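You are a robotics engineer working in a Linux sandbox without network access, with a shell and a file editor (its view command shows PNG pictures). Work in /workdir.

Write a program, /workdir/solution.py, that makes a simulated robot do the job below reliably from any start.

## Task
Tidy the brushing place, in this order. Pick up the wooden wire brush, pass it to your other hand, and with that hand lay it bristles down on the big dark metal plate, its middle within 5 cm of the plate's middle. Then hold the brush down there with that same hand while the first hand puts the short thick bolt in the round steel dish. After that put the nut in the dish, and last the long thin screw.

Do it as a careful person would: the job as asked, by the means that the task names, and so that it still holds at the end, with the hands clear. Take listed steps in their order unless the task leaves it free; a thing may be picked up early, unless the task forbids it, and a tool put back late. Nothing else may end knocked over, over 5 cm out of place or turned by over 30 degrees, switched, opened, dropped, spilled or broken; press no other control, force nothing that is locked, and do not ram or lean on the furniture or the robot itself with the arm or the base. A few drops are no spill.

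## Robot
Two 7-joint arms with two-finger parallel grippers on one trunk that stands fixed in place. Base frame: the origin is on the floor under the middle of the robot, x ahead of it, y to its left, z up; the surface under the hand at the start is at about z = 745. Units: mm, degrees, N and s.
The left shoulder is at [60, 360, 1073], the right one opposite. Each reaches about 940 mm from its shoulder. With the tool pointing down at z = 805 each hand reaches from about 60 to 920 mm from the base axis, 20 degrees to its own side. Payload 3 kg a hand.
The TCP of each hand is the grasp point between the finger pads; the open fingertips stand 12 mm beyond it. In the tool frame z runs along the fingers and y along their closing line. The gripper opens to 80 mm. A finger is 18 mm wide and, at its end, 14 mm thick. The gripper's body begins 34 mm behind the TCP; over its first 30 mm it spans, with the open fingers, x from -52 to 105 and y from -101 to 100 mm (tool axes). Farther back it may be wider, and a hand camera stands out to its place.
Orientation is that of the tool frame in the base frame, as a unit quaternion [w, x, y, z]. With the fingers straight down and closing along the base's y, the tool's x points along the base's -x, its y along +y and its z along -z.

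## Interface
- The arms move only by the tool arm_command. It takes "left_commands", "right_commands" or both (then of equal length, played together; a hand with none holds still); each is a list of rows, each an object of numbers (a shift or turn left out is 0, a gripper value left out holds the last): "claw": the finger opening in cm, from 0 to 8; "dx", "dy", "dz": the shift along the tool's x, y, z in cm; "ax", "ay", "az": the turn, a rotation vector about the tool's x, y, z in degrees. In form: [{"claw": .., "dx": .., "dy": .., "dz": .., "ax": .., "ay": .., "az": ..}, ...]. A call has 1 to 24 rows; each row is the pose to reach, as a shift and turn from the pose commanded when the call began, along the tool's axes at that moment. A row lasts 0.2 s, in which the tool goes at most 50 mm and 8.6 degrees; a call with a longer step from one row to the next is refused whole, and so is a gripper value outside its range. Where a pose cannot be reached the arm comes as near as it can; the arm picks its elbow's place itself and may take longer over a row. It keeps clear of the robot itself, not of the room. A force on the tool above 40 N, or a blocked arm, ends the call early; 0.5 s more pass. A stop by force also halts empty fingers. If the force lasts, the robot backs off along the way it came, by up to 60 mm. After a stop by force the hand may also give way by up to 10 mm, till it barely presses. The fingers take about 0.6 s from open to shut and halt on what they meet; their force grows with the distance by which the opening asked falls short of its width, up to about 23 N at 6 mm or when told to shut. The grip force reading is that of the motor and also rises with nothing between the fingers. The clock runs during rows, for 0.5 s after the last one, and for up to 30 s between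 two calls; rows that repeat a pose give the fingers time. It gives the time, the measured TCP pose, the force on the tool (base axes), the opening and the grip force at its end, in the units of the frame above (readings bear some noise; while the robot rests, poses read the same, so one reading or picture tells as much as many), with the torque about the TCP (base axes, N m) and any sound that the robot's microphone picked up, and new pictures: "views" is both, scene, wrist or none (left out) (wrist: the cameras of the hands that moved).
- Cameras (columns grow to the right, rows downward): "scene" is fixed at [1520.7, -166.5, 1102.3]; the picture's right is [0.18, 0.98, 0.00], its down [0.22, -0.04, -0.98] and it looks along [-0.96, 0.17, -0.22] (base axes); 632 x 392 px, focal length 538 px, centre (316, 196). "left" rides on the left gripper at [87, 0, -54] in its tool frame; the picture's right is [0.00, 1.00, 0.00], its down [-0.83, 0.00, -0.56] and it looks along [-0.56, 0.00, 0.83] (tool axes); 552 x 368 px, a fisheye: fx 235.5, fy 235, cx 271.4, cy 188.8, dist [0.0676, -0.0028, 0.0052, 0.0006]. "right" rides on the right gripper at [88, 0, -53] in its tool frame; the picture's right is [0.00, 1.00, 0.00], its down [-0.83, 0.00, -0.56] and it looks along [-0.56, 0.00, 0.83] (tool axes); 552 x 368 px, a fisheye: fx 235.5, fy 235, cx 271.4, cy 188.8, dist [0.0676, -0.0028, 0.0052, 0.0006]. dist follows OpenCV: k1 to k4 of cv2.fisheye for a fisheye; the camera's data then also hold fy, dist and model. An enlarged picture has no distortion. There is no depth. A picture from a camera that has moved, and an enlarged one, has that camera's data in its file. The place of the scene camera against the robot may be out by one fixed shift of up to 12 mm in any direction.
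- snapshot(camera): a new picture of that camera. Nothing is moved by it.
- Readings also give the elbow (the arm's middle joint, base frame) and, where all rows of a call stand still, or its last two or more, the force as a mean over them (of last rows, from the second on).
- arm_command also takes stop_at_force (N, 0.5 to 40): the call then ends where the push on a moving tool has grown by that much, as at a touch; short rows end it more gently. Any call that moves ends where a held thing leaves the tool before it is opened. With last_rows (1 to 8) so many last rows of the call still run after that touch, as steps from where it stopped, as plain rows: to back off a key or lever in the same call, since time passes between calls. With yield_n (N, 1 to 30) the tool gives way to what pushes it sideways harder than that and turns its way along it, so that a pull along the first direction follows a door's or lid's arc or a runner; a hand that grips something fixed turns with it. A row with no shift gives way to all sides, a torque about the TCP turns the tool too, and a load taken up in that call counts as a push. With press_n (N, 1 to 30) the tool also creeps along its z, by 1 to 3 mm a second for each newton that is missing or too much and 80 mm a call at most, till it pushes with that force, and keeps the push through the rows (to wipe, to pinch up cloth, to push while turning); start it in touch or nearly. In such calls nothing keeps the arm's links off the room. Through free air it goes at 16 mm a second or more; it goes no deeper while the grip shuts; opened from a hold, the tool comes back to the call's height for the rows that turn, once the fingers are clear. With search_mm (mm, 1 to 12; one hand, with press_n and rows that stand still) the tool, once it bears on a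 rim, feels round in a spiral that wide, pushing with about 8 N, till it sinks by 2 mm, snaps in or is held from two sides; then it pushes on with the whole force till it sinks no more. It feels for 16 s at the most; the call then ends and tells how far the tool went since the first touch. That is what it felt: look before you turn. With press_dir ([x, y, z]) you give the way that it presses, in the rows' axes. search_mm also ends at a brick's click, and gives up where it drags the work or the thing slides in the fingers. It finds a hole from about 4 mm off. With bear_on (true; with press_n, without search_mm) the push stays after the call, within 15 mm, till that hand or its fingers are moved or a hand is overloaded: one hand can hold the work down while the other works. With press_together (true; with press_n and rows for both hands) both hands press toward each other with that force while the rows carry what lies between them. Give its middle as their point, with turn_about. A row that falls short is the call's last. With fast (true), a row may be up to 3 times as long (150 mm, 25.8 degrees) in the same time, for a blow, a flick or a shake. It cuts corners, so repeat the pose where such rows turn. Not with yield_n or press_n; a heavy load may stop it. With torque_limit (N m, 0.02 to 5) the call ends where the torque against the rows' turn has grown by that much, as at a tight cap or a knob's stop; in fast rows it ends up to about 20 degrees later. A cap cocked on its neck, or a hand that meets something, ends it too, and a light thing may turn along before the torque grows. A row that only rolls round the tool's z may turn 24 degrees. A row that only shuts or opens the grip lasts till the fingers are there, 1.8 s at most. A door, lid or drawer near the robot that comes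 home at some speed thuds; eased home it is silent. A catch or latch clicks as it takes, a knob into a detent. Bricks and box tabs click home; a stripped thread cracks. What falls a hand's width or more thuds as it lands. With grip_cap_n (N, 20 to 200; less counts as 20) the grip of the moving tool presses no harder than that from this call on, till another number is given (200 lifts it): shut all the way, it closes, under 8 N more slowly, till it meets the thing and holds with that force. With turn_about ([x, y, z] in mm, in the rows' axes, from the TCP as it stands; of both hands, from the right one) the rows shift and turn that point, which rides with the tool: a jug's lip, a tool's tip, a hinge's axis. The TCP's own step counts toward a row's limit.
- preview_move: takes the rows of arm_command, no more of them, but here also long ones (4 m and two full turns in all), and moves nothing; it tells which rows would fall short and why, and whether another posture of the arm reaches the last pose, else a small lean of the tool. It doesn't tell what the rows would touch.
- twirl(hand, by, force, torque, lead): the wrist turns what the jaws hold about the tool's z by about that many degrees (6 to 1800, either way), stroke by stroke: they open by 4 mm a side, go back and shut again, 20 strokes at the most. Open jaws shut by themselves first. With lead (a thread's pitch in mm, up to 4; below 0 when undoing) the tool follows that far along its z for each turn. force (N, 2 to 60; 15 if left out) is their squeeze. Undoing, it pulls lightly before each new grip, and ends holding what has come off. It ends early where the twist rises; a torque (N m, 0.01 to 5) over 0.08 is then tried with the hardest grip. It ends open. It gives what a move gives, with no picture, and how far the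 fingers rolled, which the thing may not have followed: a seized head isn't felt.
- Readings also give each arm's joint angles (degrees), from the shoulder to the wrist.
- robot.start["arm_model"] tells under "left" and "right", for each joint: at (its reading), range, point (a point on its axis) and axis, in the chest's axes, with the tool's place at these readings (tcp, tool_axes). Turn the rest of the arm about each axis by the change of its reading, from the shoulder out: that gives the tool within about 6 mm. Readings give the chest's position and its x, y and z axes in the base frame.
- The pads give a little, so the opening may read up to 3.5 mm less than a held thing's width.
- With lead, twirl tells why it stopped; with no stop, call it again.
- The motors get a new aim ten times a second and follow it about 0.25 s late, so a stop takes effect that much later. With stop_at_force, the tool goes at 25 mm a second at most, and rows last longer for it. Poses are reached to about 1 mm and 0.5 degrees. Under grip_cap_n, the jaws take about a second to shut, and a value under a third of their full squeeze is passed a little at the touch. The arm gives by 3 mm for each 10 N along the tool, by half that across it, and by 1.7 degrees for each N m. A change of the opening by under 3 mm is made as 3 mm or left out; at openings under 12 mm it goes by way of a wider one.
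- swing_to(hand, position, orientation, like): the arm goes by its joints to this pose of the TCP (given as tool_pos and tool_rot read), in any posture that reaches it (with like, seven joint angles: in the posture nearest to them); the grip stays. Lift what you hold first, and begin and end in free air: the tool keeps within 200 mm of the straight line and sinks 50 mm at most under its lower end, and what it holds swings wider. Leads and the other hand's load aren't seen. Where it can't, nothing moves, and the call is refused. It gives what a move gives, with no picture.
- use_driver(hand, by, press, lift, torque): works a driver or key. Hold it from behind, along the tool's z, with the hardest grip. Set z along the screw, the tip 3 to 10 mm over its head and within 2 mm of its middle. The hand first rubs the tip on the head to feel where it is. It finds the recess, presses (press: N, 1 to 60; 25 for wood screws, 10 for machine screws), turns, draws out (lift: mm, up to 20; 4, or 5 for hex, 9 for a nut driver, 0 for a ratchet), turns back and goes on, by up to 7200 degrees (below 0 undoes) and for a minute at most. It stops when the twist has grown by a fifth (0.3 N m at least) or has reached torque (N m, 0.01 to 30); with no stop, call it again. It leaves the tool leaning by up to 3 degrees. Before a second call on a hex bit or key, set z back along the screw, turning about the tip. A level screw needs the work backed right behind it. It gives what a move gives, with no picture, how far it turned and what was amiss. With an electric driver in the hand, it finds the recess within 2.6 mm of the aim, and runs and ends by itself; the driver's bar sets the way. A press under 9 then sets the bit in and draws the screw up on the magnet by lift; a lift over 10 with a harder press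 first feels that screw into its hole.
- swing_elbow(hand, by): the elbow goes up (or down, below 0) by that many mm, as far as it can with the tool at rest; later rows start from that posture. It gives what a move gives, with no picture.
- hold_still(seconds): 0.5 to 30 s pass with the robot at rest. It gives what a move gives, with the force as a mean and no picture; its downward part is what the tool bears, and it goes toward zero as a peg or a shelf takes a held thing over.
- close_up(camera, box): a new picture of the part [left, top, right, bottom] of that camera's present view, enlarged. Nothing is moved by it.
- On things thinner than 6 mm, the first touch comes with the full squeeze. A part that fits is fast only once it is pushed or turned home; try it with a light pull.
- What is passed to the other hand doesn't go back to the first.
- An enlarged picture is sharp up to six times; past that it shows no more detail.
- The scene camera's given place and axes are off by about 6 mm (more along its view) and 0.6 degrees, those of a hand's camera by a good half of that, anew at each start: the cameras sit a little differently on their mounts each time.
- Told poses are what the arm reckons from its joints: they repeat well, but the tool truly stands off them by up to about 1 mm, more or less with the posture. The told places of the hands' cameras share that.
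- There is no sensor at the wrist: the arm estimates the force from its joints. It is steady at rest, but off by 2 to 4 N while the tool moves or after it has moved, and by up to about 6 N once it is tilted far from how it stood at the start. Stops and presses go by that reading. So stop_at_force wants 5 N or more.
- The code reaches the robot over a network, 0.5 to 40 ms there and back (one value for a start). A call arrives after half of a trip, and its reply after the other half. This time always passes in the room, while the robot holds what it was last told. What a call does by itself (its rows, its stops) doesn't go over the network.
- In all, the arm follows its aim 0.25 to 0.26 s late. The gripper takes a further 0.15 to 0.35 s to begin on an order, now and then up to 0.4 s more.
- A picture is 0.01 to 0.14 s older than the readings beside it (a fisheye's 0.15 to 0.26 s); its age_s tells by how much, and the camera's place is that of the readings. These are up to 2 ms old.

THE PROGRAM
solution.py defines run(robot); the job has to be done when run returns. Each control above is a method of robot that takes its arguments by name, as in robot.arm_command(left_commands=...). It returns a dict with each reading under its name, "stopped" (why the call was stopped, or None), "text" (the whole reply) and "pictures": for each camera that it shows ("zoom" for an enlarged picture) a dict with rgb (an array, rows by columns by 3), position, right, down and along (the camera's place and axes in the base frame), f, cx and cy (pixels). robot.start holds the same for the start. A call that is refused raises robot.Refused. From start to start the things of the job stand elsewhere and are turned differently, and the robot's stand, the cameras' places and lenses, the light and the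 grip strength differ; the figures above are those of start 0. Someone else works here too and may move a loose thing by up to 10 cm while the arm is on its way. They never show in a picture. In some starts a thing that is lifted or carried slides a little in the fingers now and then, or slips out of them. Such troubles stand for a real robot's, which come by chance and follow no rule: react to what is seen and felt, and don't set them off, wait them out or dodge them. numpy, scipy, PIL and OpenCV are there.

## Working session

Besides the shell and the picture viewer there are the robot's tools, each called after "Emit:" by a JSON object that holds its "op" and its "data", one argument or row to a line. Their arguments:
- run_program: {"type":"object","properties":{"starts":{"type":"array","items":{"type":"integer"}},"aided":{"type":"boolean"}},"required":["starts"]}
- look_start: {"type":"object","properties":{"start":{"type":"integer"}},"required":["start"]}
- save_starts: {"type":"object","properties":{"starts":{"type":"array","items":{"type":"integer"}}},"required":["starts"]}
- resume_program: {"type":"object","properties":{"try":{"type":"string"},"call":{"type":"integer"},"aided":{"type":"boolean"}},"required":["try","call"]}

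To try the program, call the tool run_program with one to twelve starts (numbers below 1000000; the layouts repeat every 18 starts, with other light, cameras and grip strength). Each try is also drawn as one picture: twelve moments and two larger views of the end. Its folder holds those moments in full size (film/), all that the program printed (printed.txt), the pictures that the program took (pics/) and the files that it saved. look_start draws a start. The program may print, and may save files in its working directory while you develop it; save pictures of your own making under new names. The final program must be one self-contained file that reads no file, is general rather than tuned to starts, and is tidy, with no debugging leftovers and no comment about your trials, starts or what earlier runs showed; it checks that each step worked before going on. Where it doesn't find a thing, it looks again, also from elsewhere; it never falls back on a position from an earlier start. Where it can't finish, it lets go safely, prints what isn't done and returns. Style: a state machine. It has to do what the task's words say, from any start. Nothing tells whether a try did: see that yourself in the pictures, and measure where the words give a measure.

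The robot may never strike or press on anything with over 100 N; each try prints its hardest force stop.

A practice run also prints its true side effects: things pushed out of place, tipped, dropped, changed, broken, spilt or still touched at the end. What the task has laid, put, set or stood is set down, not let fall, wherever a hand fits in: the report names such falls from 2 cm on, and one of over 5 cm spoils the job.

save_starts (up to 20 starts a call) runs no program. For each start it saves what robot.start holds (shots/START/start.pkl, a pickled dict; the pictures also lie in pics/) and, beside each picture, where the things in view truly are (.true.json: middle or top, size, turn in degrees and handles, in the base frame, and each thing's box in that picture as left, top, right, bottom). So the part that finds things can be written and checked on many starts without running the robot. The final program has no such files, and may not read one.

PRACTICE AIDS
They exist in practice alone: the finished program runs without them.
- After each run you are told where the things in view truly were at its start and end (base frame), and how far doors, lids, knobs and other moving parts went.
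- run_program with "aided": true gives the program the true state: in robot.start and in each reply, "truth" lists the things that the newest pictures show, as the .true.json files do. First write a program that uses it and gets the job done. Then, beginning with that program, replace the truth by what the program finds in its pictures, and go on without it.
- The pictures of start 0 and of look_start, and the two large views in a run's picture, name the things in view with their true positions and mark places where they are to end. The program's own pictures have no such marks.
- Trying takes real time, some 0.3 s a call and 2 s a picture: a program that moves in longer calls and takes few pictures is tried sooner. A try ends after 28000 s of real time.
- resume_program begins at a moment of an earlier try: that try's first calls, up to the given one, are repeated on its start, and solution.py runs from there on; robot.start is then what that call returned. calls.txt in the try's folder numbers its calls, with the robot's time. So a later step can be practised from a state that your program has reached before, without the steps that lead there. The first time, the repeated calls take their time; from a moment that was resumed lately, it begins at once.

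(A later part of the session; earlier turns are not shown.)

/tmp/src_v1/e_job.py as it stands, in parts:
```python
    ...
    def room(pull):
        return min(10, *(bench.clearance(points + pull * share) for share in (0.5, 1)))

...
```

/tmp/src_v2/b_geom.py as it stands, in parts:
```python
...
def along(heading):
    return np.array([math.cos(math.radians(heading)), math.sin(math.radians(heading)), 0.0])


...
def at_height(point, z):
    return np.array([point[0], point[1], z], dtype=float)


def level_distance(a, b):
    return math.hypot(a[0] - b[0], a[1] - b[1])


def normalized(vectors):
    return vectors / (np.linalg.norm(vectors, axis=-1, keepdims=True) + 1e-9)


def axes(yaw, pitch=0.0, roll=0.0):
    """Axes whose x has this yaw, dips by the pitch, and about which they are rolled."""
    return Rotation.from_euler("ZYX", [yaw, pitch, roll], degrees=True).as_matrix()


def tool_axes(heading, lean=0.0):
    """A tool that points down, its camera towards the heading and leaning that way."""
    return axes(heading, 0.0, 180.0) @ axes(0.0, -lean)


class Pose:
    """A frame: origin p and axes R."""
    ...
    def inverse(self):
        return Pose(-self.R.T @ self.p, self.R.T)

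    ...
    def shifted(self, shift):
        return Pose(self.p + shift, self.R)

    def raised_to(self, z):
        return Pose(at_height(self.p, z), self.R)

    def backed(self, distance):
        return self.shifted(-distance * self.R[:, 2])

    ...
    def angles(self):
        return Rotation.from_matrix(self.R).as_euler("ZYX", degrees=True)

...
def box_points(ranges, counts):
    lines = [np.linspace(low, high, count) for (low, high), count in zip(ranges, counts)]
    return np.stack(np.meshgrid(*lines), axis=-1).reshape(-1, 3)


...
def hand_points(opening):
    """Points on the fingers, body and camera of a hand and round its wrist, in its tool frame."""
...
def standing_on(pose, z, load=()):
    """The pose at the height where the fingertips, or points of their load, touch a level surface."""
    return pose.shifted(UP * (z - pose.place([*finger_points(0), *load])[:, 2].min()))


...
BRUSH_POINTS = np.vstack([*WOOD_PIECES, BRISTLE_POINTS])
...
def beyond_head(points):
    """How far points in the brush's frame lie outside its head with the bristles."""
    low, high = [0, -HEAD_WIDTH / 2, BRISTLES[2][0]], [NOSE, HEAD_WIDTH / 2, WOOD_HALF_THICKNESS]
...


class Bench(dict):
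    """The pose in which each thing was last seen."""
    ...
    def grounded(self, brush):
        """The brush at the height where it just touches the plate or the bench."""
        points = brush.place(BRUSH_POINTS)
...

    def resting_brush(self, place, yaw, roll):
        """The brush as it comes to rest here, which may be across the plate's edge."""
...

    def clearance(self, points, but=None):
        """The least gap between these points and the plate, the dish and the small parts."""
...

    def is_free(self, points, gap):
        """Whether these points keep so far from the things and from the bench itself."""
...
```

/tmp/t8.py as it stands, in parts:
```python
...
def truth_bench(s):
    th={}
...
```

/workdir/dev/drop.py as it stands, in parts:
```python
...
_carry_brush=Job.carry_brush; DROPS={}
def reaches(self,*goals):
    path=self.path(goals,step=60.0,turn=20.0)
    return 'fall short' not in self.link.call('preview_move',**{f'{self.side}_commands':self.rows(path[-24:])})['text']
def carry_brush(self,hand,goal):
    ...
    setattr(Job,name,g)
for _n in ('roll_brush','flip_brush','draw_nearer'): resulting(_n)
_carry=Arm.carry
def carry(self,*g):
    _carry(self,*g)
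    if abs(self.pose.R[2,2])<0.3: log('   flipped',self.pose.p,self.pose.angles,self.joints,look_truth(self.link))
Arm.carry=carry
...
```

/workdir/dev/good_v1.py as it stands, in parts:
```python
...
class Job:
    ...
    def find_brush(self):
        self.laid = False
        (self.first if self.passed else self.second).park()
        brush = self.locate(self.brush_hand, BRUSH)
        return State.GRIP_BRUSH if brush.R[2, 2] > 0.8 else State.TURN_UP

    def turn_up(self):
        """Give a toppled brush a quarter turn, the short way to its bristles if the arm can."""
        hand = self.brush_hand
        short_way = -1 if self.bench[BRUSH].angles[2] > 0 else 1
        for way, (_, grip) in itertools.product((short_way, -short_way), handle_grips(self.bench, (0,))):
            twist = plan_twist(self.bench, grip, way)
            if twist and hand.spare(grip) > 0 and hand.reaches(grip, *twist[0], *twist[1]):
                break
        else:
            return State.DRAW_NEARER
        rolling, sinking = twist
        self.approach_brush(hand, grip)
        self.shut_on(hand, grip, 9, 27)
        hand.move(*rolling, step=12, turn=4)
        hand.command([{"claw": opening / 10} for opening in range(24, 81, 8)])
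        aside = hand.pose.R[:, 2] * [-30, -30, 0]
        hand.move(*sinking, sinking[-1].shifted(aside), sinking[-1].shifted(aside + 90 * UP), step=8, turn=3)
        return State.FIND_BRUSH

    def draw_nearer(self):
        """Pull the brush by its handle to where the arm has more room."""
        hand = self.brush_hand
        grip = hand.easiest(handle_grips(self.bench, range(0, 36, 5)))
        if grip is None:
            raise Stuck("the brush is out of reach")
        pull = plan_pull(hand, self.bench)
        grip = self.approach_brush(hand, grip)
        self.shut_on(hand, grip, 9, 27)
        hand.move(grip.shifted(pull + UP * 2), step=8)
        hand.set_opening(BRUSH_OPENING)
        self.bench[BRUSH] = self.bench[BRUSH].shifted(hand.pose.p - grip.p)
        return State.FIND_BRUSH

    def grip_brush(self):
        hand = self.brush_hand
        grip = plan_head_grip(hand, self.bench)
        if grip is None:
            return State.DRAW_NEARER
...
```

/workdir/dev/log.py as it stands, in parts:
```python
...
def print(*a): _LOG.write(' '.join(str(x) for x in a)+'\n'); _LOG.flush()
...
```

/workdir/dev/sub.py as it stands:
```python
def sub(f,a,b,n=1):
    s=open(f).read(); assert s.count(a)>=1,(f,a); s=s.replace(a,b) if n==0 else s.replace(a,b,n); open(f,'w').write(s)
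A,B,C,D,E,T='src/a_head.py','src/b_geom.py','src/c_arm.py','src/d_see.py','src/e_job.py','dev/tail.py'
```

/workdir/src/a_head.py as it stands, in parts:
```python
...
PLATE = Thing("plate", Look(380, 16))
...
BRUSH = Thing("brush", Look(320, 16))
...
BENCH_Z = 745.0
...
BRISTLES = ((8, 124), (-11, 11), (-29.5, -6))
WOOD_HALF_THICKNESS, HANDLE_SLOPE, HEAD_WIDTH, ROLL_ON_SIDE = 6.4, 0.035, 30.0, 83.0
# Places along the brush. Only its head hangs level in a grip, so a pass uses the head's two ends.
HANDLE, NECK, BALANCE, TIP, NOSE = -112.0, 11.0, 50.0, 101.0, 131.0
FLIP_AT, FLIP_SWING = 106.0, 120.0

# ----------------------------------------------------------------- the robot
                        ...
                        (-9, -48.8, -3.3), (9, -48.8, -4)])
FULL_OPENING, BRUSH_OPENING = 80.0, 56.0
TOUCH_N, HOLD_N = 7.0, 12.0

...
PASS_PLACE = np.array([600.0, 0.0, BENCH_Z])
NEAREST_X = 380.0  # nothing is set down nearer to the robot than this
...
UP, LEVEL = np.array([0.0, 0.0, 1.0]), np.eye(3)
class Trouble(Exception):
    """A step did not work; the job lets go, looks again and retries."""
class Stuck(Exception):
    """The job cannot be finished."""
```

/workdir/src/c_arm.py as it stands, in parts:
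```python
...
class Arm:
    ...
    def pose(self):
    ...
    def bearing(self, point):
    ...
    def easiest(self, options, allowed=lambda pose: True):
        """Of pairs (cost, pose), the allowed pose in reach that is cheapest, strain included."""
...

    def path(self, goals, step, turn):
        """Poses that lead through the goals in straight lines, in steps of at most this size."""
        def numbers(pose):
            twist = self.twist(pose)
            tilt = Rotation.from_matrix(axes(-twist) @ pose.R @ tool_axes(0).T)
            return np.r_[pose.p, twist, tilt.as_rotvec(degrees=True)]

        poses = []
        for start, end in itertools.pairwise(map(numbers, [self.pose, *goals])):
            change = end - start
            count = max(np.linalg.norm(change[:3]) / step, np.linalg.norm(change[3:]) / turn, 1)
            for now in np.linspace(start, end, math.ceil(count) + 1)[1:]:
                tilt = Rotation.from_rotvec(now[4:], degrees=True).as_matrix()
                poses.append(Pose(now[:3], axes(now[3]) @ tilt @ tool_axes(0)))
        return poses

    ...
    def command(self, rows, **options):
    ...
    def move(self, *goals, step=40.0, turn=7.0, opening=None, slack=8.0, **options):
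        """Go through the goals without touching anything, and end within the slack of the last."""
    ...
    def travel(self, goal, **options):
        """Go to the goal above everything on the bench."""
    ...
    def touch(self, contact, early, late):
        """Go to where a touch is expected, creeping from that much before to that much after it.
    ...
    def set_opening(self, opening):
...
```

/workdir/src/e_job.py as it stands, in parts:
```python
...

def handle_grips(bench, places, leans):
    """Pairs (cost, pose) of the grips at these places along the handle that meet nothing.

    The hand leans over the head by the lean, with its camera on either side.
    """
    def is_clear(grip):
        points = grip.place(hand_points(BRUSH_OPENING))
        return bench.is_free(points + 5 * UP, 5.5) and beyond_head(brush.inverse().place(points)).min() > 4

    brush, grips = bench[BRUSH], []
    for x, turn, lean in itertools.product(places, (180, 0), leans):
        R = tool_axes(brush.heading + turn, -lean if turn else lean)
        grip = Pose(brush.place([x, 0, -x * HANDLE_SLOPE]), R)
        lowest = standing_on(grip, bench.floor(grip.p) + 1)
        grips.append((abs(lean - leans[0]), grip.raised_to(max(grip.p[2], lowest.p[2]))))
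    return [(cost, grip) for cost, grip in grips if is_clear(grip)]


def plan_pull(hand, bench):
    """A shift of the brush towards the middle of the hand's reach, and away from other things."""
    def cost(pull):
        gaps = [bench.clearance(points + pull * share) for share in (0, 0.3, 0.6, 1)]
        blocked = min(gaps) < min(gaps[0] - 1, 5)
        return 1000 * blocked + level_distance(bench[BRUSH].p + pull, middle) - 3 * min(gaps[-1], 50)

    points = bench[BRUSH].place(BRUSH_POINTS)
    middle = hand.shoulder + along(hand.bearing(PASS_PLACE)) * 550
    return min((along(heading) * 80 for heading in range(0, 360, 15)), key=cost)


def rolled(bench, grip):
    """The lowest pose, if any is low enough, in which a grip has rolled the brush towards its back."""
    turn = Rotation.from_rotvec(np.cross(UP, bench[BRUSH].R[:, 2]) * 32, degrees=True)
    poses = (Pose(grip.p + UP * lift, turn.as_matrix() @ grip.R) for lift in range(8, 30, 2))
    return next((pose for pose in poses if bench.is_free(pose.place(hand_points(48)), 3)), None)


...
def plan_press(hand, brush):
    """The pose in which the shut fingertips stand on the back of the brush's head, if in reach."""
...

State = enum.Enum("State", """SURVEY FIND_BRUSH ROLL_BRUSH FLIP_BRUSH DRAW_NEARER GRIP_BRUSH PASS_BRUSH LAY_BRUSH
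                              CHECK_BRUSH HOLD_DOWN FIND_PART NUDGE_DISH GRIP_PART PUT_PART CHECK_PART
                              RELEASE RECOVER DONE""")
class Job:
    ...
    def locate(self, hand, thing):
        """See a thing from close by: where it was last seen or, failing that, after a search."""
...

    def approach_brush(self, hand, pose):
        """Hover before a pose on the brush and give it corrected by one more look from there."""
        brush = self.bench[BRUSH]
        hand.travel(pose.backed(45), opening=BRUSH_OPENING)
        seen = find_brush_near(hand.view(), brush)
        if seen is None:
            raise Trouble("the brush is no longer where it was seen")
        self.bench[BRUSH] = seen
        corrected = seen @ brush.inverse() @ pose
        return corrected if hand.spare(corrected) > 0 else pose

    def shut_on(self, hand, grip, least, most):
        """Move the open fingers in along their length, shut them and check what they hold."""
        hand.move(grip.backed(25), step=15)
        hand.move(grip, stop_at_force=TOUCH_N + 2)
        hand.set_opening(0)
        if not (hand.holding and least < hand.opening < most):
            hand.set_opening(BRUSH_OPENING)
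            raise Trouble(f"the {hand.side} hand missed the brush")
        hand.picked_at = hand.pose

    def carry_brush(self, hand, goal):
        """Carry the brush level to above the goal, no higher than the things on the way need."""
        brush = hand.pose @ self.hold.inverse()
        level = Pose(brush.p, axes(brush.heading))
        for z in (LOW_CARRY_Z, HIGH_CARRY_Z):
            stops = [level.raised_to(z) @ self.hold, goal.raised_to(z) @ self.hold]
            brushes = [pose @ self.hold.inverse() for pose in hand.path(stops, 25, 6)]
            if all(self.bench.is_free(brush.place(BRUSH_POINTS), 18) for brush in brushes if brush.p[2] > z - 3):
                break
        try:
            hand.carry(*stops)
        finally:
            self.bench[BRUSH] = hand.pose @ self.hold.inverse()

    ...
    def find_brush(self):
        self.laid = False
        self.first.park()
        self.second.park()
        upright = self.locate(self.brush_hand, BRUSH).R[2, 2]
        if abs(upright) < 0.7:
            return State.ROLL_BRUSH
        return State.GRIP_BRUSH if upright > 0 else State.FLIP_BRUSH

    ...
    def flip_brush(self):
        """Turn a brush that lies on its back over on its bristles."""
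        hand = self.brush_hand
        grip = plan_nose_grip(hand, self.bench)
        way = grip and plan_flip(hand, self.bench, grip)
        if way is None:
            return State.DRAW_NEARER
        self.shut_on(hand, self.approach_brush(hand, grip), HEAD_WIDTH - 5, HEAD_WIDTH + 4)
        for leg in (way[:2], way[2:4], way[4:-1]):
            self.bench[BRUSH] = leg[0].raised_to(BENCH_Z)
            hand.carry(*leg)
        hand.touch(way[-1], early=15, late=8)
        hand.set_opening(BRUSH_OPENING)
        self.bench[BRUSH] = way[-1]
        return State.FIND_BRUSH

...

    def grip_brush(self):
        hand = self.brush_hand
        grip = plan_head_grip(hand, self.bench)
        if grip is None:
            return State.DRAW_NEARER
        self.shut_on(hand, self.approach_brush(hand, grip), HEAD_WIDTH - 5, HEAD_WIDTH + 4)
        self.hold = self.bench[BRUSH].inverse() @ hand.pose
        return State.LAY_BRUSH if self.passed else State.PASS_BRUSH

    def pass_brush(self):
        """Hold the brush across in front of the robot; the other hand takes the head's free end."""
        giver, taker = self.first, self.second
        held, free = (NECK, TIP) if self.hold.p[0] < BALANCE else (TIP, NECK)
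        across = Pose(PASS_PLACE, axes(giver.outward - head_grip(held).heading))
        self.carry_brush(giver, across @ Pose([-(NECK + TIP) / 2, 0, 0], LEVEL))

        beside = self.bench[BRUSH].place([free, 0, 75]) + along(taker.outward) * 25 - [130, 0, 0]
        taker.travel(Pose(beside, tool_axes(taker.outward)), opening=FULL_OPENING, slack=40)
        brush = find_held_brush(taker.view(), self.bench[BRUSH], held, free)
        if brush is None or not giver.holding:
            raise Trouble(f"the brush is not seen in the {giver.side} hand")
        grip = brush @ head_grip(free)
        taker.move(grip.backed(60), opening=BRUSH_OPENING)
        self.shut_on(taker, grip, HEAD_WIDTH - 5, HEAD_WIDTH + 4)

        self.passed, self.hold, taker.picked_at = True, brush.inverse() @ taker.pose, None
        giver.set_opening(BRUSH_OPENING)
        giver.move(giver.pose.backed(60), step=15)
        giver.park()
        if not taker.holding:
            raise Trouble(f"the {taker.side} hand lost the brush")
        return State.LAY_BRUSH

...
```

```bash
cd /workdir && for s in 0 3 5 6 8 9 10 11; do echo == $s; grep -E "RESULT|DROP|move failed|near NONE" runs/021_start$s/log.txt | grep -v "longer where" | cut -c8-170 | uniq | head -18; done
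```

```text
== 0
right [612.9 -28.9 831. ] [-109.8   11.7  142.9]
_brush_near NONE 0.87
roll_brush FIND_BRUSH 84 [515.0, -102.0, 760.0] 93.0
roll_brush FIND_BRUSH 84 [494.0, -104.0, 761.0] 98.0
roll_brush FIND_BRUSH 84 [493.0, -106.0, 761.0] 106.0
roll_brush FIND_BRUSH 84 [492.0, -107.0, 761.0] 115.0
roll_brush FIND_BRUSH 84 [491.0, -110.0, 761.0] 123.0
roll_brush FIND_BRUSH 84 [489.0, -112.0, 761.0] 130.0
roll_brush FIND_BRUSH 84 [490.0, -115.0, 761.0] 139.0
roll_brush FIND_BRUSH 83 [487.0, -120.0, 761.0] 147.0
roll_brush FIND_BRUSH 83 [490.0, -127.0, 760.0] 155.0
roll_brush FIND_BRUSH 83 [491.0, -132.0, 761.0] 164.0
== 3
_brush_near NONE 0.47
right [ 640.3 -161.   829.9] [-158.5   16.2 -142.7]
flip_brush FIND_BRUSH 0 [693.0, -354.0, 765.0] 101.0
left [539.  188.9 831.1] [ 81.7  11.2 143.1]
roll_brush FIND_BRUSH 83 [537.0, 196.0, 775.0] -85.0
roll_brush FIND_BRUSH 83 [519.0, 188.0, 775.0] -88.0
roll_brush FIND_BRUSH 83 [499.0, 183.0, 775.0] -89.0
roll_brush FIND_BRUSH 83 [477.0, 181.0, 775.0] -90.0
roll_brush FIND_BRUSH 83 [454.0, 178.0, 775.0] -90.0
roll_brush FIND_BRUSH 83 [432.0, 175.0, 775.0] -90.0
roll_brush FIND_BRUSH 83 [417.0, 173.0, 775.0] -92.0
roll_brush FIND_BRUSH 83 [398.0, 169.0, 775.0] -94.0
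roll_brush FIND_BRUSH 73 [375.0, 166.0, 774.0] -96.0
roll_brush FIND_BRUSH 83 [339.0, 167.0, 759.0] -101.0
roll_brush DRAW_NEARER
== 5
right [600.4 -44.5 829.1] [-98.4  11.5 143.2]
roll_brush FIND_BRUSH 83 [486.0, -103.0, 759.0] 121.0
roll_brush FIND_BRUSH 83 [468.0, -115.0, 759.0] 121.0
roll_brush FIND_BRUSH 83 [475.0, -113.0, 759.0] 144.0
roll_brush FIND_BRUSH 83 [465.0, -127.0, 759.0] 149.0
roll_brush FIND_BRUSH 83 [456.0, -141.0, 759.0] 159.0
roll_brush FIND_BRUSH 83 [447.0, -156.0, 759.0] 166.0
roll_brush FIND_BRUSH 83 [442.0, -180.0, 759.0] 166.0
roll_brush FIND_BRUSH 83 [438.0, -182.0, 759.0] -173.0
roll_brush FIND_BRUSH 83 [440.0, -204.0, 759.0] -172.0
roll_brush FIND_BRUSH 83 [442.0, -204.0, 759.0] -156.0
roll_brush FIND_BRUSH 83 [452.0, -225.0, 759.0] -155.0
== 6
right [ 714.9 -157.4  829. ] [-148.7   15.9  141.5]
left [630.6 261.1 831.2] [  97.8   11.  -143.7]
_brush_near NONE 0.0
roll_brush FIND_BRUSH 83 [541.0, 299.0, 775.0] -79.0
roll_brush FIND_BRUSH 83 [526.0, 291.0, 775.0] -80.0
roll_brush FIND_BRUSH 83 [506.0, 286.0, 775.0] -80.0
roll_brush FIND_BRUSH 44 [478.0, 275.0, 768.0] -94.0
_brush_near NONE 0.68
_brush_near NONE 0.67
_brush_near NONE 0.66
_brush_near NONE 0.67
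== 8
right [597.2 -43.6 830.6] [-122.5   11.2 -143. ]
roll_brush DRAW_NEARER
draw_nearer FIND_BRUSH 83 [674.0, -61.0, 759.0] 21.0
roll_brush FIND_BRUSH 83 [688.0, -90.0, 759.0] 19.0
roll_brush FIND_BRUSH 83 [697.0, -107.0, 759.0] 19.0
roll_brush FIND_BRUSH 99 [703.0, -119.0, 762.0] 19.0
roll_brush FIND_BRUSH 178 [699.0, -104.0, 763.0] 19.0
flip_brush DRAW_NEARER
draw_nearer FIND_BRUSH 178 [642.0, -47.0, 763.0] 19.0
flip_brush FIND_BRUSH 0 [585.0, 67.0, 765.0] -60.0
left [620.9  62.7 830.1] [ 86.1  11.1 143.2]
roll_brush FIND_BRUSH 83 [600.0, 71.0, 759.0] -82.0
roll_brush FIND_BRUSH 83 [572.0, 66.0, 759.0] -79.0
roll_brush FIND_BRUSH 83 [537.0, 57.0, 759.0] -85.0
roll_brush FIND_BRUSH 83 [511.0, 52.0, 759.0] -84.0
roll_brush FIND_BRUSH 83 [487.0, 48.0, 759.0] -84.0
roll_brush FIND_BRUSH 83 [461.0, 48.0, 759.0] -87.0
roll_brush FIND_BRUSH 83 [438.0, 45.0, 759.0] -87.0
== 9
right [640.6 -60.9 830.6] [-154.6   11.3  143.3]
 failed right goal [609.9  53.6 767.4] [-134.3   10.  -180. ] at [609.   53.5 774.4] [-134.3   10.2  179.7] spare 114 [12.8, 49.7, 24.9, 99.1, -34.1, 28.2, 11.6]
roll_brush TROUBLE stopped in row 1 (right hand): the force on the tool changed (83, [562.0, -1.0, 759.0], 46.0)
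 failed right goal [609.6  53.5 767.4] [-134.1    0.  -180. ] at [609.5  53.3 773. ] [-133.6    0.   179.9] spare 100 [11.2, 54.0, 30.3, 90.3, -34.8, 45.5, 9.8]
roll_brush TROUBLE stopped in row 1 (right hand): the force on the tool changed (83, [562.0, -1.0, 759.0], 46.0)
 failed right goal [610.   53.6 767.4] [-134.4   10.   180. ] at [609.   52.5 774.5] [-134.    10.1 -180. ] spare 114 [7.7, 51.8, 30.7, 98.4, -42.5, 30.9, 16.1]
roll_brush TROUBLE stopped in row 1 (right hand): the force on the tool passed  (83, [562.0, -1.0, 759.0], 46.0)
 failed right goal [609.5  53.3 767.4] [-133.9   20.   180. ] at [607.4  51.9 775.6] [-133.8   20.  -179.9] spare 114 [16.6, 47.1, 17.8, 105.6, -34.9, 11.5, 14.0]
roll_brush TROUBLE stopped in row 1 (right hand): the force on the tool changed (83, [562.0, -1.0, 759.0], 46.0)
 failed right goal [609.8  53.7 767.4] [-134.2    0.   180. ] at [610.   53.7 773.2] [-134.6   -0.1  180. ] spare 100 [12.0, 53.7, 29.4, 90.2, -33.7, 45.3, 10.2]
roll_brush TROUBLE stopped in row 1 (right hand): the force on the tool changed (83, [562.0, -1.0, 759.0], 46.0)
 failed right goal [609.8  53.7 767.4] [-134.2    0.   180. ] at [610.   53.5 773.1] [-134.4    0.2  179.8] spare 100 [9.8, 54.7, 32.1, 90.2, -36.8, 45.9, 11.5]
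roll_brush TROUBLE stopped in row 1 (right hand): the force on the tool changed (83, [562.0, -1.0, 759.0], 46.0)
 failed right goal [609.5  53.3 767.4] [-134.3    0.  -180. ] at [609.5  53.2 772.9] [-134.1   -0.   179.7] spare 100 [7.7, 55.9, 34.9, 90.0, -39.8, 47.2, 12.7]
roll_brush TROUBLE stopped in row 1 (right hand): the force on the tool passed  (83, [562.0, -1.0, 759.0], 46.0)
 failed right goal [610.4  53.7 767.4] [-134.4    0.  -180. ] at [609.4  53.5 773. ] [-134.4    0.1  179.8] spare 99 [15.5, 52.0, 24.9, 90.9, -28.5, 43.4, 7.3]
roll_brush TROUBLE stopped in row 1 (right hand): the force on the tool passed  (83, [562.0, -1.0, 759.0], 46.0)
 failed right goal [610.4  53.8 767.4] [-134.3    0.  -180. ] at [610.4  54.6 773. ] [-134.3    0.   180. ] spare 99 [13.1, 53.3, 28.1, 90.1, -32.4, 44.8, 9.4]
== 10
draw_nearer FIND_BRUSH 0 [757.0, -39.0, 765.0] -14.0
 failed right goal [770.4 -43.7 830.2] [166.2  13.9 179.8] at [770.6 -43.3 830.6] [166.2  14.  179.7] spare 53 [30.2, 53.6, -6.8, 75.9, -5.1, 39.9, 44.1]
flip_brush DRAW_NEARER
draw_nearer FIND_BRUSH 178 [688.0, -21.0, 763.0] 2.0
flip_brush DRAW_NEARER
draw_nearer FIND_BRUSH 178 [611.0, -41.0, 763.0] 2.0
flip_brush FIND_BRUSH 0 [652.0, 41.0, 765.0] -65.0
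left [601.2  64.2 830.9] [ 81.9  11.4 142.9]
roll_brush FIND_BRUSH 101 [653.0, 68.0, 771.0] -108.0
roll_brush FIND_BRUSH 102 [650.0, 66.0, 771.0] -118.0
roll_brush FIND_BRUSH 104 [645.0, 63.0, 771.0] -126.0
roll_brush FIND_BRUSH 173 [652.0, 52.0, 773.0] -129.0
flip_brush FIND_BRUSH 0 [542.0, -126.0, 765.0] 55.0
== 11
right [599.3 -45.  829.8] [-102.    15.7  142.8]
roll_brush FIND_BRUSH 83 [706.0, 34.0, 759.0] -93.0
roll_brush FIND_BRUSH 83 [721.0, 32.0, 759.0] -87.0
roll_brush FIND_BRUSH 83 [741.0, 31.0, 759.0] -85.0
roll_brush FIND_BRUSH 83 [757.0, 29.0, 759.0] -84.0
roll_brush FIND_BRUSH 83 [778.0, 33.0, 759.0] -80.0
roll_brush DRAW_NEARER
```

```bash
cd /workdir && awk '/^def plan_twist/,/^def plan_press/' /tmp/src_v1/e_job.py; awk '/def turn_up/,/def draw_nearer/' /tmp/src_v1/e_job.py; grep -h "TURN_UP\|GRIP_BRUSH" runs/016_*/log.txt | awk '{print $2,$NF}' | uniq -c | tr '\n' ';' | cut -c1-1500
```

```text
def plan_twist(bench, grip, way):
    """Poses that roll the brush by its handle while its head stays down, and that then let it sink.

    The hand cannot lie flat on the bench, so the handle rises as it turns. For the way down the
    hand is open and turns back about its lower finger, on which the handle rests.
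    """
    brush = bench[BRUSH]
    yaw, _, roll = brush.angles
    nose = Pose([BRISTLES[0][1], 0, 0], LEVEL)
    hold, shut, opened = (brush @ nose).inverse() @ grip, hand_points(20), hand_points(FULL_OPENING)
    rolling = []
    for turn in way * np.linspace(6, 73, 12):
        place = (brush @ nose).p - along(yaw + 90) * math.radians(turn) * 24
        poses = (bench.grounded(Pose(place, axes(yaw, pitch, roll + turn)) @ nose.inverse()) @ nose @ hold
                 for pitch in range(4, 35))
        rolling.append(next((pose for pose in poses if bench.is_free(pose.place(shut), 6)), None))
        if rolling[-1] is None:
            return None
    pad = Pose([0, math.copysign(FULL_OPENING / 2, -rolling[-1].R[2, 1]), 0], LEVEL)
    lower, sinking = rolling[-1] @ pad, []
    for turn in way * np.linspace(6, 36, 6):
        R = axes(yaw, 0, -turn) @ axes(-yaw) @ lower.R
        poses = (Pose(at_height(lower.p, BENCH_Z + z), R) @ pad.inverse() for z in range(10, 300, 2))
        sinking.append(next(pose for pose in poses if bench.is_free(pose.place(opened), 5)))
    return rolling, sinking


def plan_press(hand, brush):
    def turn_up(self):
        """Give a toppled brush a quarter turn, the short way to its bristles if the arm can."""
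        hand = self.brush_hand
        short_way = -1 if self.bench[BRUSH].angles[2] > 0 else 1
        for way, (_, grip) in itertools.product((short_way, -short_way), handle_grips(self.bench, (0,))):
            twist = plan_twist(self.bench, grip, way)
            if twist and hand.spare(grip) > 0 and hand.reaches(grip, *twist[0], *twist[1]):
                break
        else:
            return State.DRAW_NEARER
        rolling, sinking = twist
        self.approach_brush(hand, grip)
        self.shut_on(hand, grip, 9, 27)
        hand.move(*rolling, step=12, turn=4)
        hand.command([{"claw": opening / 10} for opening in range(24, 81, 8)])
        aside = hand.pose.R[:, 2] * [-30, -30, 0]
        hand.move(*sinking, sinking[-1].shifted(aside), sinking[-1].shifted(aside + 90 * UP), step=8, turn=3)
        return State.FIND_BRUSH

    def draw_nearer(self):
      1 GRIP_BRUSH 0;      1 TURN_UP 178;      3 TURN_UP 83;      6 GRIP_BRUSH 0;      1 TURN_UP 178;      2 GRIP_BRUSH 0;      8 TURN_UP 178;      1 GRIP_BRUSH 0;      2 TURN_UP 83;      3 GRIP_BRUSH 0;      9 GRIP_BRUSH 178;      5 GRIP_BRUSH 0;      1 TURN_UP 83;      3 GRIP_BRUSH 0;      1 TURN_UP 83;      1 TURN_UP 178;      1 TURN_UP 83;      7 GRIP_BRUSH 0;      1 TURN_UP 178;      1 GRIP_BRUSH 0;      2 TURN_UP 83;      1 GRIP_BRUSH 0;      1 TURN_UP 83;      2 GRIP_BRUSH 0;      2 TURN_UP 178;      4 TURN_UP 83;      1 GRIP_BRUSH 0;      1 TURN_UP 83;      1 GRIP_BRUSH 0;      2 TURN_UP 83;      1 GRIP_BRUSH 0;
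```

```bash
cd /workdir && for d in runs/016_*; do echo -n "${d#runs/016_}: "; grep -E "^[0-9]+s (TURN_UP|GRIP_BRUSH|DRAW)|!!|DROP" $d/log.txt | sed -E 's/^[0-9]+s (TURN_UP|GRIP_BRUSH|DRAW_NEARER).*brush \[([0-9]+)\.0, (-?[0-9]+)\.0, ([0-9]+)\.0\] (-?[0-9]+)\.0 ([0-9]+)/\1(\2,\3,y\5,t\6)/; s/ *!! (Trouble|Stuck) (.{25}).*/!\2/; s/ *DROP (.).*/DROP\1/; s/TURN_UP/T/; s/GRIP_BRUSH/G/; s/DRAW_NEARER/D/' | grep -v "dropped on" | uniq | tr '\n' ' ' | cut -c1-620; echo; done
```

```text
start0: G(671,36,y22,t0) DROPr T(573,18,y58,t178) T(536,41,y62,t83) T(523,36,y64,t83) T(513,26,y68,t83) G(495,37,y57,t0) !stopped in row 6 (right h G(524,9,y70,t0)   !! Trouble the left arm fell short G(524,9,y70,t0) !the brush is no longer wh G(480,-72,y69,t0)   !! Trouble the left arm fell short G(482,-73,y69,t0)   !! Trouble the left arm fell short 

start1: G(851,-149,y-124,t0) DROPr T(886,-190,y-132,t178) D(886,-190,y-132,t178) !the brush is out of reach 

start10: G(838,-39,y-14,t0) D(838,-39,y-14,t0) G(757,-42,y-14,t0) !stopped in row 3 (right h T(749,5,y-15,t178) !stopped in row 1 (right h T(749,5,y-15,t178) !stopped in row 1 (right h T(749,5,y-15,t178) !stopped in row 1 (right h T(749,5,y-15,t178) !stopped in row 1 (right h T(749,5,y-15,t178) !stopped in row 1 (right h T(749,5,y-15,t178) !stopped in row 1 (right h T(749,5,y-15,t178) !stopped in row 1 (right h T(749,5,y-15,t178) !stopped in row 1 (right h 

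start11: G(413,-135,y-141,t0) DROPr T(648,28,y-111,t83) D(648,28,y-111,t83) T(605,-37,y-110,t83) G(582,-31,y-109,t0) DROPl G(505,270,y-90,t0) 

start2: G(657,-95,y-168,t0) DROPr G(682,-73,y-139,t178) !the brush is no longer wh G(682,-73,y-139,t178) !the brush is no longer wh G(682,-73,y-139,t178) !the brush is no longer wh G(682,-73,y-139,t178) !the brush is no longer wh G(682,-73,y-139,t178) !the brush is no longer wh G(682,-73,y-139,t178) !the brush is no longer wh G(682,-73,y-139,t178) !the brush is no longer wh G(682,-73,y-139,t178) !the brush is no longer wh G(682,-73,y-139,t178) !the brush is no longer wh 

start3: G(789,-88,y-171,t0) DROPr G(615,51,y-95,t0) DROPl G(552,160,y-88,t0) 

start4: G(845,-71,y4,t0) D(845,-71,y4,t0) G(764,-66,y4,t0) DROPr T(676,-83,y58,t83) G(662,-73,y63,t0) DROPl G(583,109,y103,t0) 

start5: G(737,35,y5,t0) DROPr T(709,-93,y70,t83) T(679,-77,y67,t178) T(656,-60,y78,t83) !stopped in row 4 (right h G(642,-33,y84,t0)   !! Trouble the left arm fell short G(641,-34,y84,t0)   !! Trouble the left arm fell short G(639,-35,y83,t0)   !! Trouble the left arm fell short G(636,-36,y83,t0)   !! Trouble the left arm fell short G(634,-36,y83,t0)   !! Trouble the left arm fell short G(633,-36,y83,t0)   !! Trouble the left arm fell short 

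start6: G(884,-202,y-165,t0) DROPr T(830,-149,y-149,t178) D(830,-149,y-149,t178) !the brush is out of reach 

start7: G(569,-154,y-10,t0) DROPr T(635,-177,y36,t83) D(635,-177,y36,t83) T(578,-118,y38,t83) G(590,-132,y35,t0) DROPl T(573,124,y105,t83) G(540,116,y106,t0) 

start8: G(583,-40,y-11,t0) DROPr T(632,-86,y111,t178) D(632,-86,y111,t178) T(599,-14,y111,t178) T(558,-26,y119,t83) D(558,-26,y119,t83) T(479,-42,y118,t83) D(479,-42,y118,t83) T(559,-42,y117,t83) D(559,-42,y117,t83) T(482,-31,y115,t83) D(482,-31,y115,t83) !the brush is out of reach 

start9: G(650,-70,y0,t0) DROPr T(666,-177,y36,t83) G(696,-191,y32,t0) DROPl T(582,280,y105,t83) !the brush is no longer wh T(627,337,y106,t83) G(603,332,y111,t0) 
```

```bash
cd /workdir && cp -r src /tmp/src_v3_flip && cat > /tmp/e8.py <<'EOF'
exec(open('/workdir/dev/sub.py').read())
sub(A,'''FLIP_AT, FLIP_SWING = 106.0, 120.0
''','')
sub(A,"FULL_OPENING, BRUSH_OPENING = 80.0, 56.0","FULL_OPENING, HEAD_OPENING, HANDLE_OPENING = 80.0, 56.0, 40.0")
s=open(E).read().replace('BRUSH_OPENING','HEAD_OPENING')
a=s.index('def handle_grips('); b=s.index('def plan_pull(')
s=s[:a]+'''def handle_grips(bench, brush, places, most_lean):
    """Pairs (cost, pose) of the grips at these places along the handle that meet nothing."""
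    def is_clear(grip):
        points = grip.place(hand_points(HANDLE_OPENING))
        return bench.is_free(points + 7 * UP, 7.5) and beyond_head(brush.inverse().place(points)).min() > 4

    grips = []
    for x, turn, lean in itertools.product(places, (0, 180), range(-most_lean, most_lean + 1, 5)):
        grip = Pose(brush.place([x, 0, -x * HANDLE_SLOPE]), tool_axes(brush.heading + turn, lean))
        lowest = standing_on(grip, bench.floor(grip.p) + 1)
        grips.append((abs(lean), grip.raised_to(max(grip.p[2], lowest.p[2]))))
    return [(cost, grip) for cost, grip in grips if is_clear(grip)]


'''+s[b:]
a=s.index('def rolled('); b=s.index('def plan_press(')
s=s[:a]+'''def lies_ready(hand, bench, brush, spare=0):
    """Whether a brush lies along the arm on even ground, with room for its head to roll aside."""
    patch = box_points(((-10, NOSE + 10 + spare), (-45 - spare, 45 + spare), (0, 0)), (9, 7, 1))
    points = Pose(at_height(brush.p, 0), axes(brush.heading)).place(patch)
    floor = bench.floor(points)
    return (abs(brush.R[:, 0] @ along(hand.bearing(brush.p))) > 0.8 and np.ptp(floor) == 0
            and points[:, 0].min() > NEAREST_X - spare and bench.clearance(points + UP * (floor[0] + 8)) > 4)


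def plan_rolling(bench, brush, grip, way):
    """Poses that roll the brush on its nose; the hand is too wide to lie flat, so the handle rises."""
    nose = Pose([BRISTLES[0][1], 0, 0], LEVEL)
    (yaw, _, roll), hold, points = brush.angles, brush.inverse() @ grip, hand_points(20)
    rolling = []
    for turn in way * np.linspace(0, 75, 11)[1:]:
        place = (brush @ nose).p - along(yaw + 90) * math.radians(turn) * 24
        poses = (bench.grounded(Pose(place, axes(yaw, pitch, roll + turn)) @ nose.inverse()) @ hold
                 for pitch in range(4, 27))
        rolling.append(next((pose for pose in poses if bench.is_free(pose.place(points), 6)), None))
        if rolling[-1] is None:
            return None
    return rolling


def plan_sinking(bench, top):
    """Poses that turn the open hand back about its lower finger and lower the handle lying on that."""
    pad = Pose([0, math.copysign(FULL_OPENING / 2, -top.R[2, 1]), 0], LEVEL)
    points, sinking = hand_points(FULL_OPENING), []
    for turn in np.linspace(6, 36, 6):
        R = Rotation.from_rotvec(turn * normalized(np.cross(UP, top.R[:, 2])), degrees=True).as_matrix()
        poses = (Pose(at_height((top @ pad).p, BENCH_Z + z), R @ top.R) @ pad.inverse()
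                 for z in range(10, 300, 2))
        sinking.append(next(pose for pose in poses if bench.is_free(pose.place(points), 5)))
    return sinking


def plan_quarter_turn(hand, bench, brush):
    """The grip and the poses that roll a toppled brush towards its bristles, if there is room."""
    grips = [grip for _, grip in handle_grips(bench, brush, [HANDLE], 0)
             if grip.R[:, 0] @ along(hand.bearing(brush.p)) < 0]
    short_way = -math.copysign(1, brush.angles[2])
    ways = (short_way, -short_way) if brush.R[2, 2] < -0.7 else (short_way,)
    for grip, way in itertools.product(grips, ways):
        rolling = plan_rolling(bench, brush, grip, way)
        if rolling and min(map(hand.spare, [grip, *rolling])) > 10:
            return grip, rolling
    return None


def plan_set_out(hand, bench, hold):
    """The pose in which the hand sets a toppled brush down where it can be given a quarter turn."""
    def serves(pose):
        brush = pose @ hold.inverse()
        return (lies_ready(hand, bench, brush, spare=15) and bench.is_free(pose.place(points) + 7 * UP, 7.5)
                and bench.clearance(brush.place(BRUSH_POINTS) + 6 * UP) > 5
                and plan_quarter_turn(hand, bench, brush))

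    points, options, roll = hand_points(HANDLE_OPENING), [], bench[BRUSH].angles[2]
    for x, y, turn in itertools.product(range(440, 741, 30), range(-150, 391, 30), (0, 20, 160, 180, 200, 340)):
        place = np.array([x, 0, 0]) + along(hand.outward) * y
        brush = bench.grounded(Pose(place, axes(hand.bearing(place) + turn, 0, roll)))
        options.append((level_distance(place, bench[BRUSH].p) / 20, brush @ hold))
    return hand.easiest(options, serves)


'''+s[b:]
a=s.index('        upright = self.locate('); b=s.index('    def grip_brush(')
s=s[:a]+'''        brush = self.locate(self.brush_hand, BRUSH)
        return State.GRIP_BRUSH if brush.R[2, 2] > 0.7 else State.TURN_UP

    def turn_up(self):
        """Give a toppled brush a quarter turn towards its bristles."""
        hand, brush = self.brush_hand, self.bench[BRUSH]
        turn = lies_ready(hand, self.bench, brush) and plan_quarter_turn(hand, self.bench, brush)
        if not turn:
            return State.SET_OUT
        grip, rolling = turn
        self.take_brush(hand, grip, HANDLE_OPENING)
        hand.move(*rolling, step=12, turn=4)
        hand.command([{"claw": opening / 10} for opening in range(24, 81, 8)])
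        sinking = plan_sinking(self.bench, rolling[-1])
        aside = sinking[-1].shifted(rolling[-1].R[:, 2] * [-30, -30, 0])
        hand.move(*sinking, aside, aside.shifted(90 * UP), step=8, turn=3)
        return State.FIND_BRUSH

    def set_out(self):
        """Carry a toppled brush to where it can be turned up."""
        hand, brush = self.brush_hand, self.bench[BRUSH]
        grip = hand.easiest(handle_grips(self.bench, brush, [THROAT], 25))
        contact = grip and plan_set_out(hand, self.bench, brush.inverse() @ grip)
        if contact is None:
            return State.DRAW_NEARER
        self.take_brush(hand, grip, HANDLE_OPENING)
        self.carry_brush(hand, contact @ self.hold.inverse())
        hand.touch(contact, early=9, late=3)
        hand.set_opening(HANDLE_OPENING)
        return State.FIND_BRUSH

    def draw_nearer(self):
        """Pull the brush by its handle to where the arm has more room."""
        hand = self.brush_hand
        grip = hand.easiest(handle_grips(self.bench, self.bench[BRUSH], (THROAT, -50, -80, HANDLE), 35))
        if grip is None:
            raise Stuck("the brush is out of reach")
        self.take_brush(hand, grip, HANDLE_OPENING)
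        hand.move(hand.pose.shifted(plan_pull(hand, self.bench) + UP * 2), step=5, stop_at_force=TOUCH_N + 2)
        hand.set_opening(HANDLE_OPENING)
        self.bench[BRUSH] = hand.pose @ self.hold.inverse()
        return State.FIND_BRUSH

'''+s[b:]
s=s.replace('ROLL_BRUSH FLIP_BRUSH','TURN_UP SET_OUT')
open(E,'w').write(s)
sub(E,'''        self.shut_on(hand, self.approach_brush(hand, grip), HEAD_WIDTH - 5, HEAD_WIDTH + 4)
        self.hold = self.bench[BRUSH].inverse() @ hand.pose
''','''        self.take_brush(hand, grip, HEAD_OPENING)
''')
sub(E,"self.shut_on(taker, grip, HEAD_WIDTH - 5, HEAD_WIDTH + 4)","self.shut_on(taker, grip, HEAD_OPENING)")
sub(E,"    def approach_brush(self, hand, pose):","    def approach_brush(self, hand, pose, opening=HEAD_OPENING):")
sub(E,"hand.travel(pose.backed(45), opening=HEAD_OPENING)","hand.travel(pose.backed(45), opening=opening)")
sub(E,"def shut_on(self, hand, grip, least, most):","def shut_on(self, hand, grip, opening):")
sub(E,'''        if not (hand.holding and least < hand.opening < most):
            hand.set_opening(HEAD_OPENING)
            raise Trouble(f"the {hand.side} hand missed the brush")
        hand.picked_at = hand.pose
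''','''        least, most = GRIPPED_WIDTHS[opening]
        if not (hand.holding and least < hand.opening < most):
            hand.set_opening(opening)
            raise Trouble(f"the {hand.side} hand missed the brush")
        hand.picked_at = hand.pose

    def take_brush(self, hand, grip, opening):
        self.shut_on(hand, self.approach_brush(hand, grip, opening), opening)
        self.hold = self.bench[BRUSH].inverse() @ hand.pose
''')
sub(A,"TOUCH_N, HOLD_N =","GRIPPED_WIDTHS = {HEAD_OPENING: (25, 34), HANDLE_OPENING: (9, 27)}\nTOUCH_N, HOLD_N =")
sub(A,"HANDLE, NECK, BALANCE, TIP, NOSE = -112.0, 11.0,","HANDLE, THROAT, NECK, BALANCE, TIP, NOSE = -112.0, -18.0, 11.0,")
sub(E,"level = Pose(brush.p, axes(brush.heading))","level = Pose(brush.p, axes(brush.heading - goal.heading) @ goal.R)")
s=open(C).read(); a=s.index('    def reaches('); b=s.index('    def path('); open(C,'w').write(s[:a]+s[b:])
sub('dev/drop.py',"('roll_brush','flip_brush','draw_nearer')","('turn_up','set_out','draw_nearer')")
sub('dev/drop.py',"if abs(self.pose.R[2,2])<0.3:","if False:")
EOF
python3 /tmp/e8.py; cat > /tmp/pf.py <<'EOF'
exec(open('/tmp/t8.py').read().split("if __name__")[0])
rng=np.random.default_rng(0); C=collections.Counter(); T=0
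for s in range(18):
    b=truth_bench(s); row=''
    for hand in (R,L):
        for k in range(5):
            a=b[BRUSH].p if hand is R else b[PLATE].p
            while True:
                b2=Bench(b); p=PASS_PLACE+(a-PASS_PLACE)*rng.uniform()+rng.normal(0,30,3)
                br=b2[BRUSH]=b.resting_brush(p,rng.uniform(-180,180),rng.choice([180,83,-83]))
                if b2.clearance(b2[BRUSH].place(BRUSH_POINTS))>-0.01: break
            t=time.time()
            if lies_ready(hand,b2,br) and plan_quarter_turn(hand,b2,br): key='ready'
            else:
                g=hand.easiest(handle_grips(b2,br,[THROAT],25)); c=g and plan_set_out(hand,b2,br.inverse()@g)
                key='set' if c else 'noplace' if g else 'pull' if hand.easiest(handle_grips(b2,br,(THROAT,-50,-80,HANDLE),35)) else 'STUCK'
            T=max(T,time.time()-t); C[hand.side,key]+=1
            row+=' '+(key if key!='set' else '%d,%d'%tuple(c.p[:2]))
        row+=' |'
    print(s,row)
print(sorted(C.items()),T)
EOF
python3 /tmp/pf.py
```

```text
0  635,19 663,-96 509,15 604,40 604,40 | 604,229 ready 577,133 605,230 484,308 |
1  635,-50 ready 667,-42 662,-47 694,-8 | 574,199 ready 668,43 695,131 574,199 |
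2  541,-76 541,-76 pull 541,-75 540,-45 | 574,199 540,45 457,162 457,162 ready |
3  pull 727,-236 ready 697,-235 ready | 487,163 574,199 486,191 573,167 573,107 |
4  722,-126 604,10 pull 727,-72 STUCK | ready 638,44 577,73 ready ready |
5  569,75 604,-39 634,-9 634,-8 575,-10 | 514,279 634,229 607,73 634,229 ready |
6  726,-323 666,-81 666,-81 666,-51 630,14 | 663,138 STUCK 543,-41 664,139 697,205 |
7  571,-76 697,-73 pull 487,-192 636,-132 | 486,162 572,107 485,221 ready 487,163 |
8  600,14 490,-74 577,-55 489,-44 600,14 | STUCK ready 725,220 STUCK 603,137 |
9  631,13 637,-43 635,-50 638,-44 ready | 485,250 576,-66 608,73 575,260 635,200 |
10  638,-73 697,-43 697,-43 723,-7 697,-43 | 638,43 635,291 694,8 636,292 665,231 |
11  428,-134 517,-103 631,-16 548,-103 540,-45 | 573,138 662,91 491,15 455,250 520,15 |
12  547,-87 pull 547,-87 580,44 noplace | 632,47 635,191 pull 602,106 570,45 |
13  STUCK 600,45 600,45 568,75 600,44 | ready 606,323 ready 607,72 635,200 |
14  635,-20 601,14 ready 637,-72 ready | 490,15 635,260 573,308 636,261 516,221 |
15  STUCK pull 539,-14 pull 458,-133 | noplace pull 725,200 509,-15 491,15 |
16  544,10 STUCK ready 570,14 487,-133 | ready 663,108 pull 633,107 549,14 |
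17  576,-111 666,-81 606,-131 603,-97 575,-111 | 541,76 541,76 667,73 542,137 571,46 |
[(('left', 'STUCK'), 3), (('left', 'noplace'), 1), (('left', 'pull'), 3), (('left', 'ready'), 12), (('left', 'set'), 71), (('right', 'STUCK'), 4), (('right', 'noplace'), 1), (('right', 'pull'), 7), (('right', 'ready'), 7), (('right', 'set'), 71)] 1.2022030353546143
```

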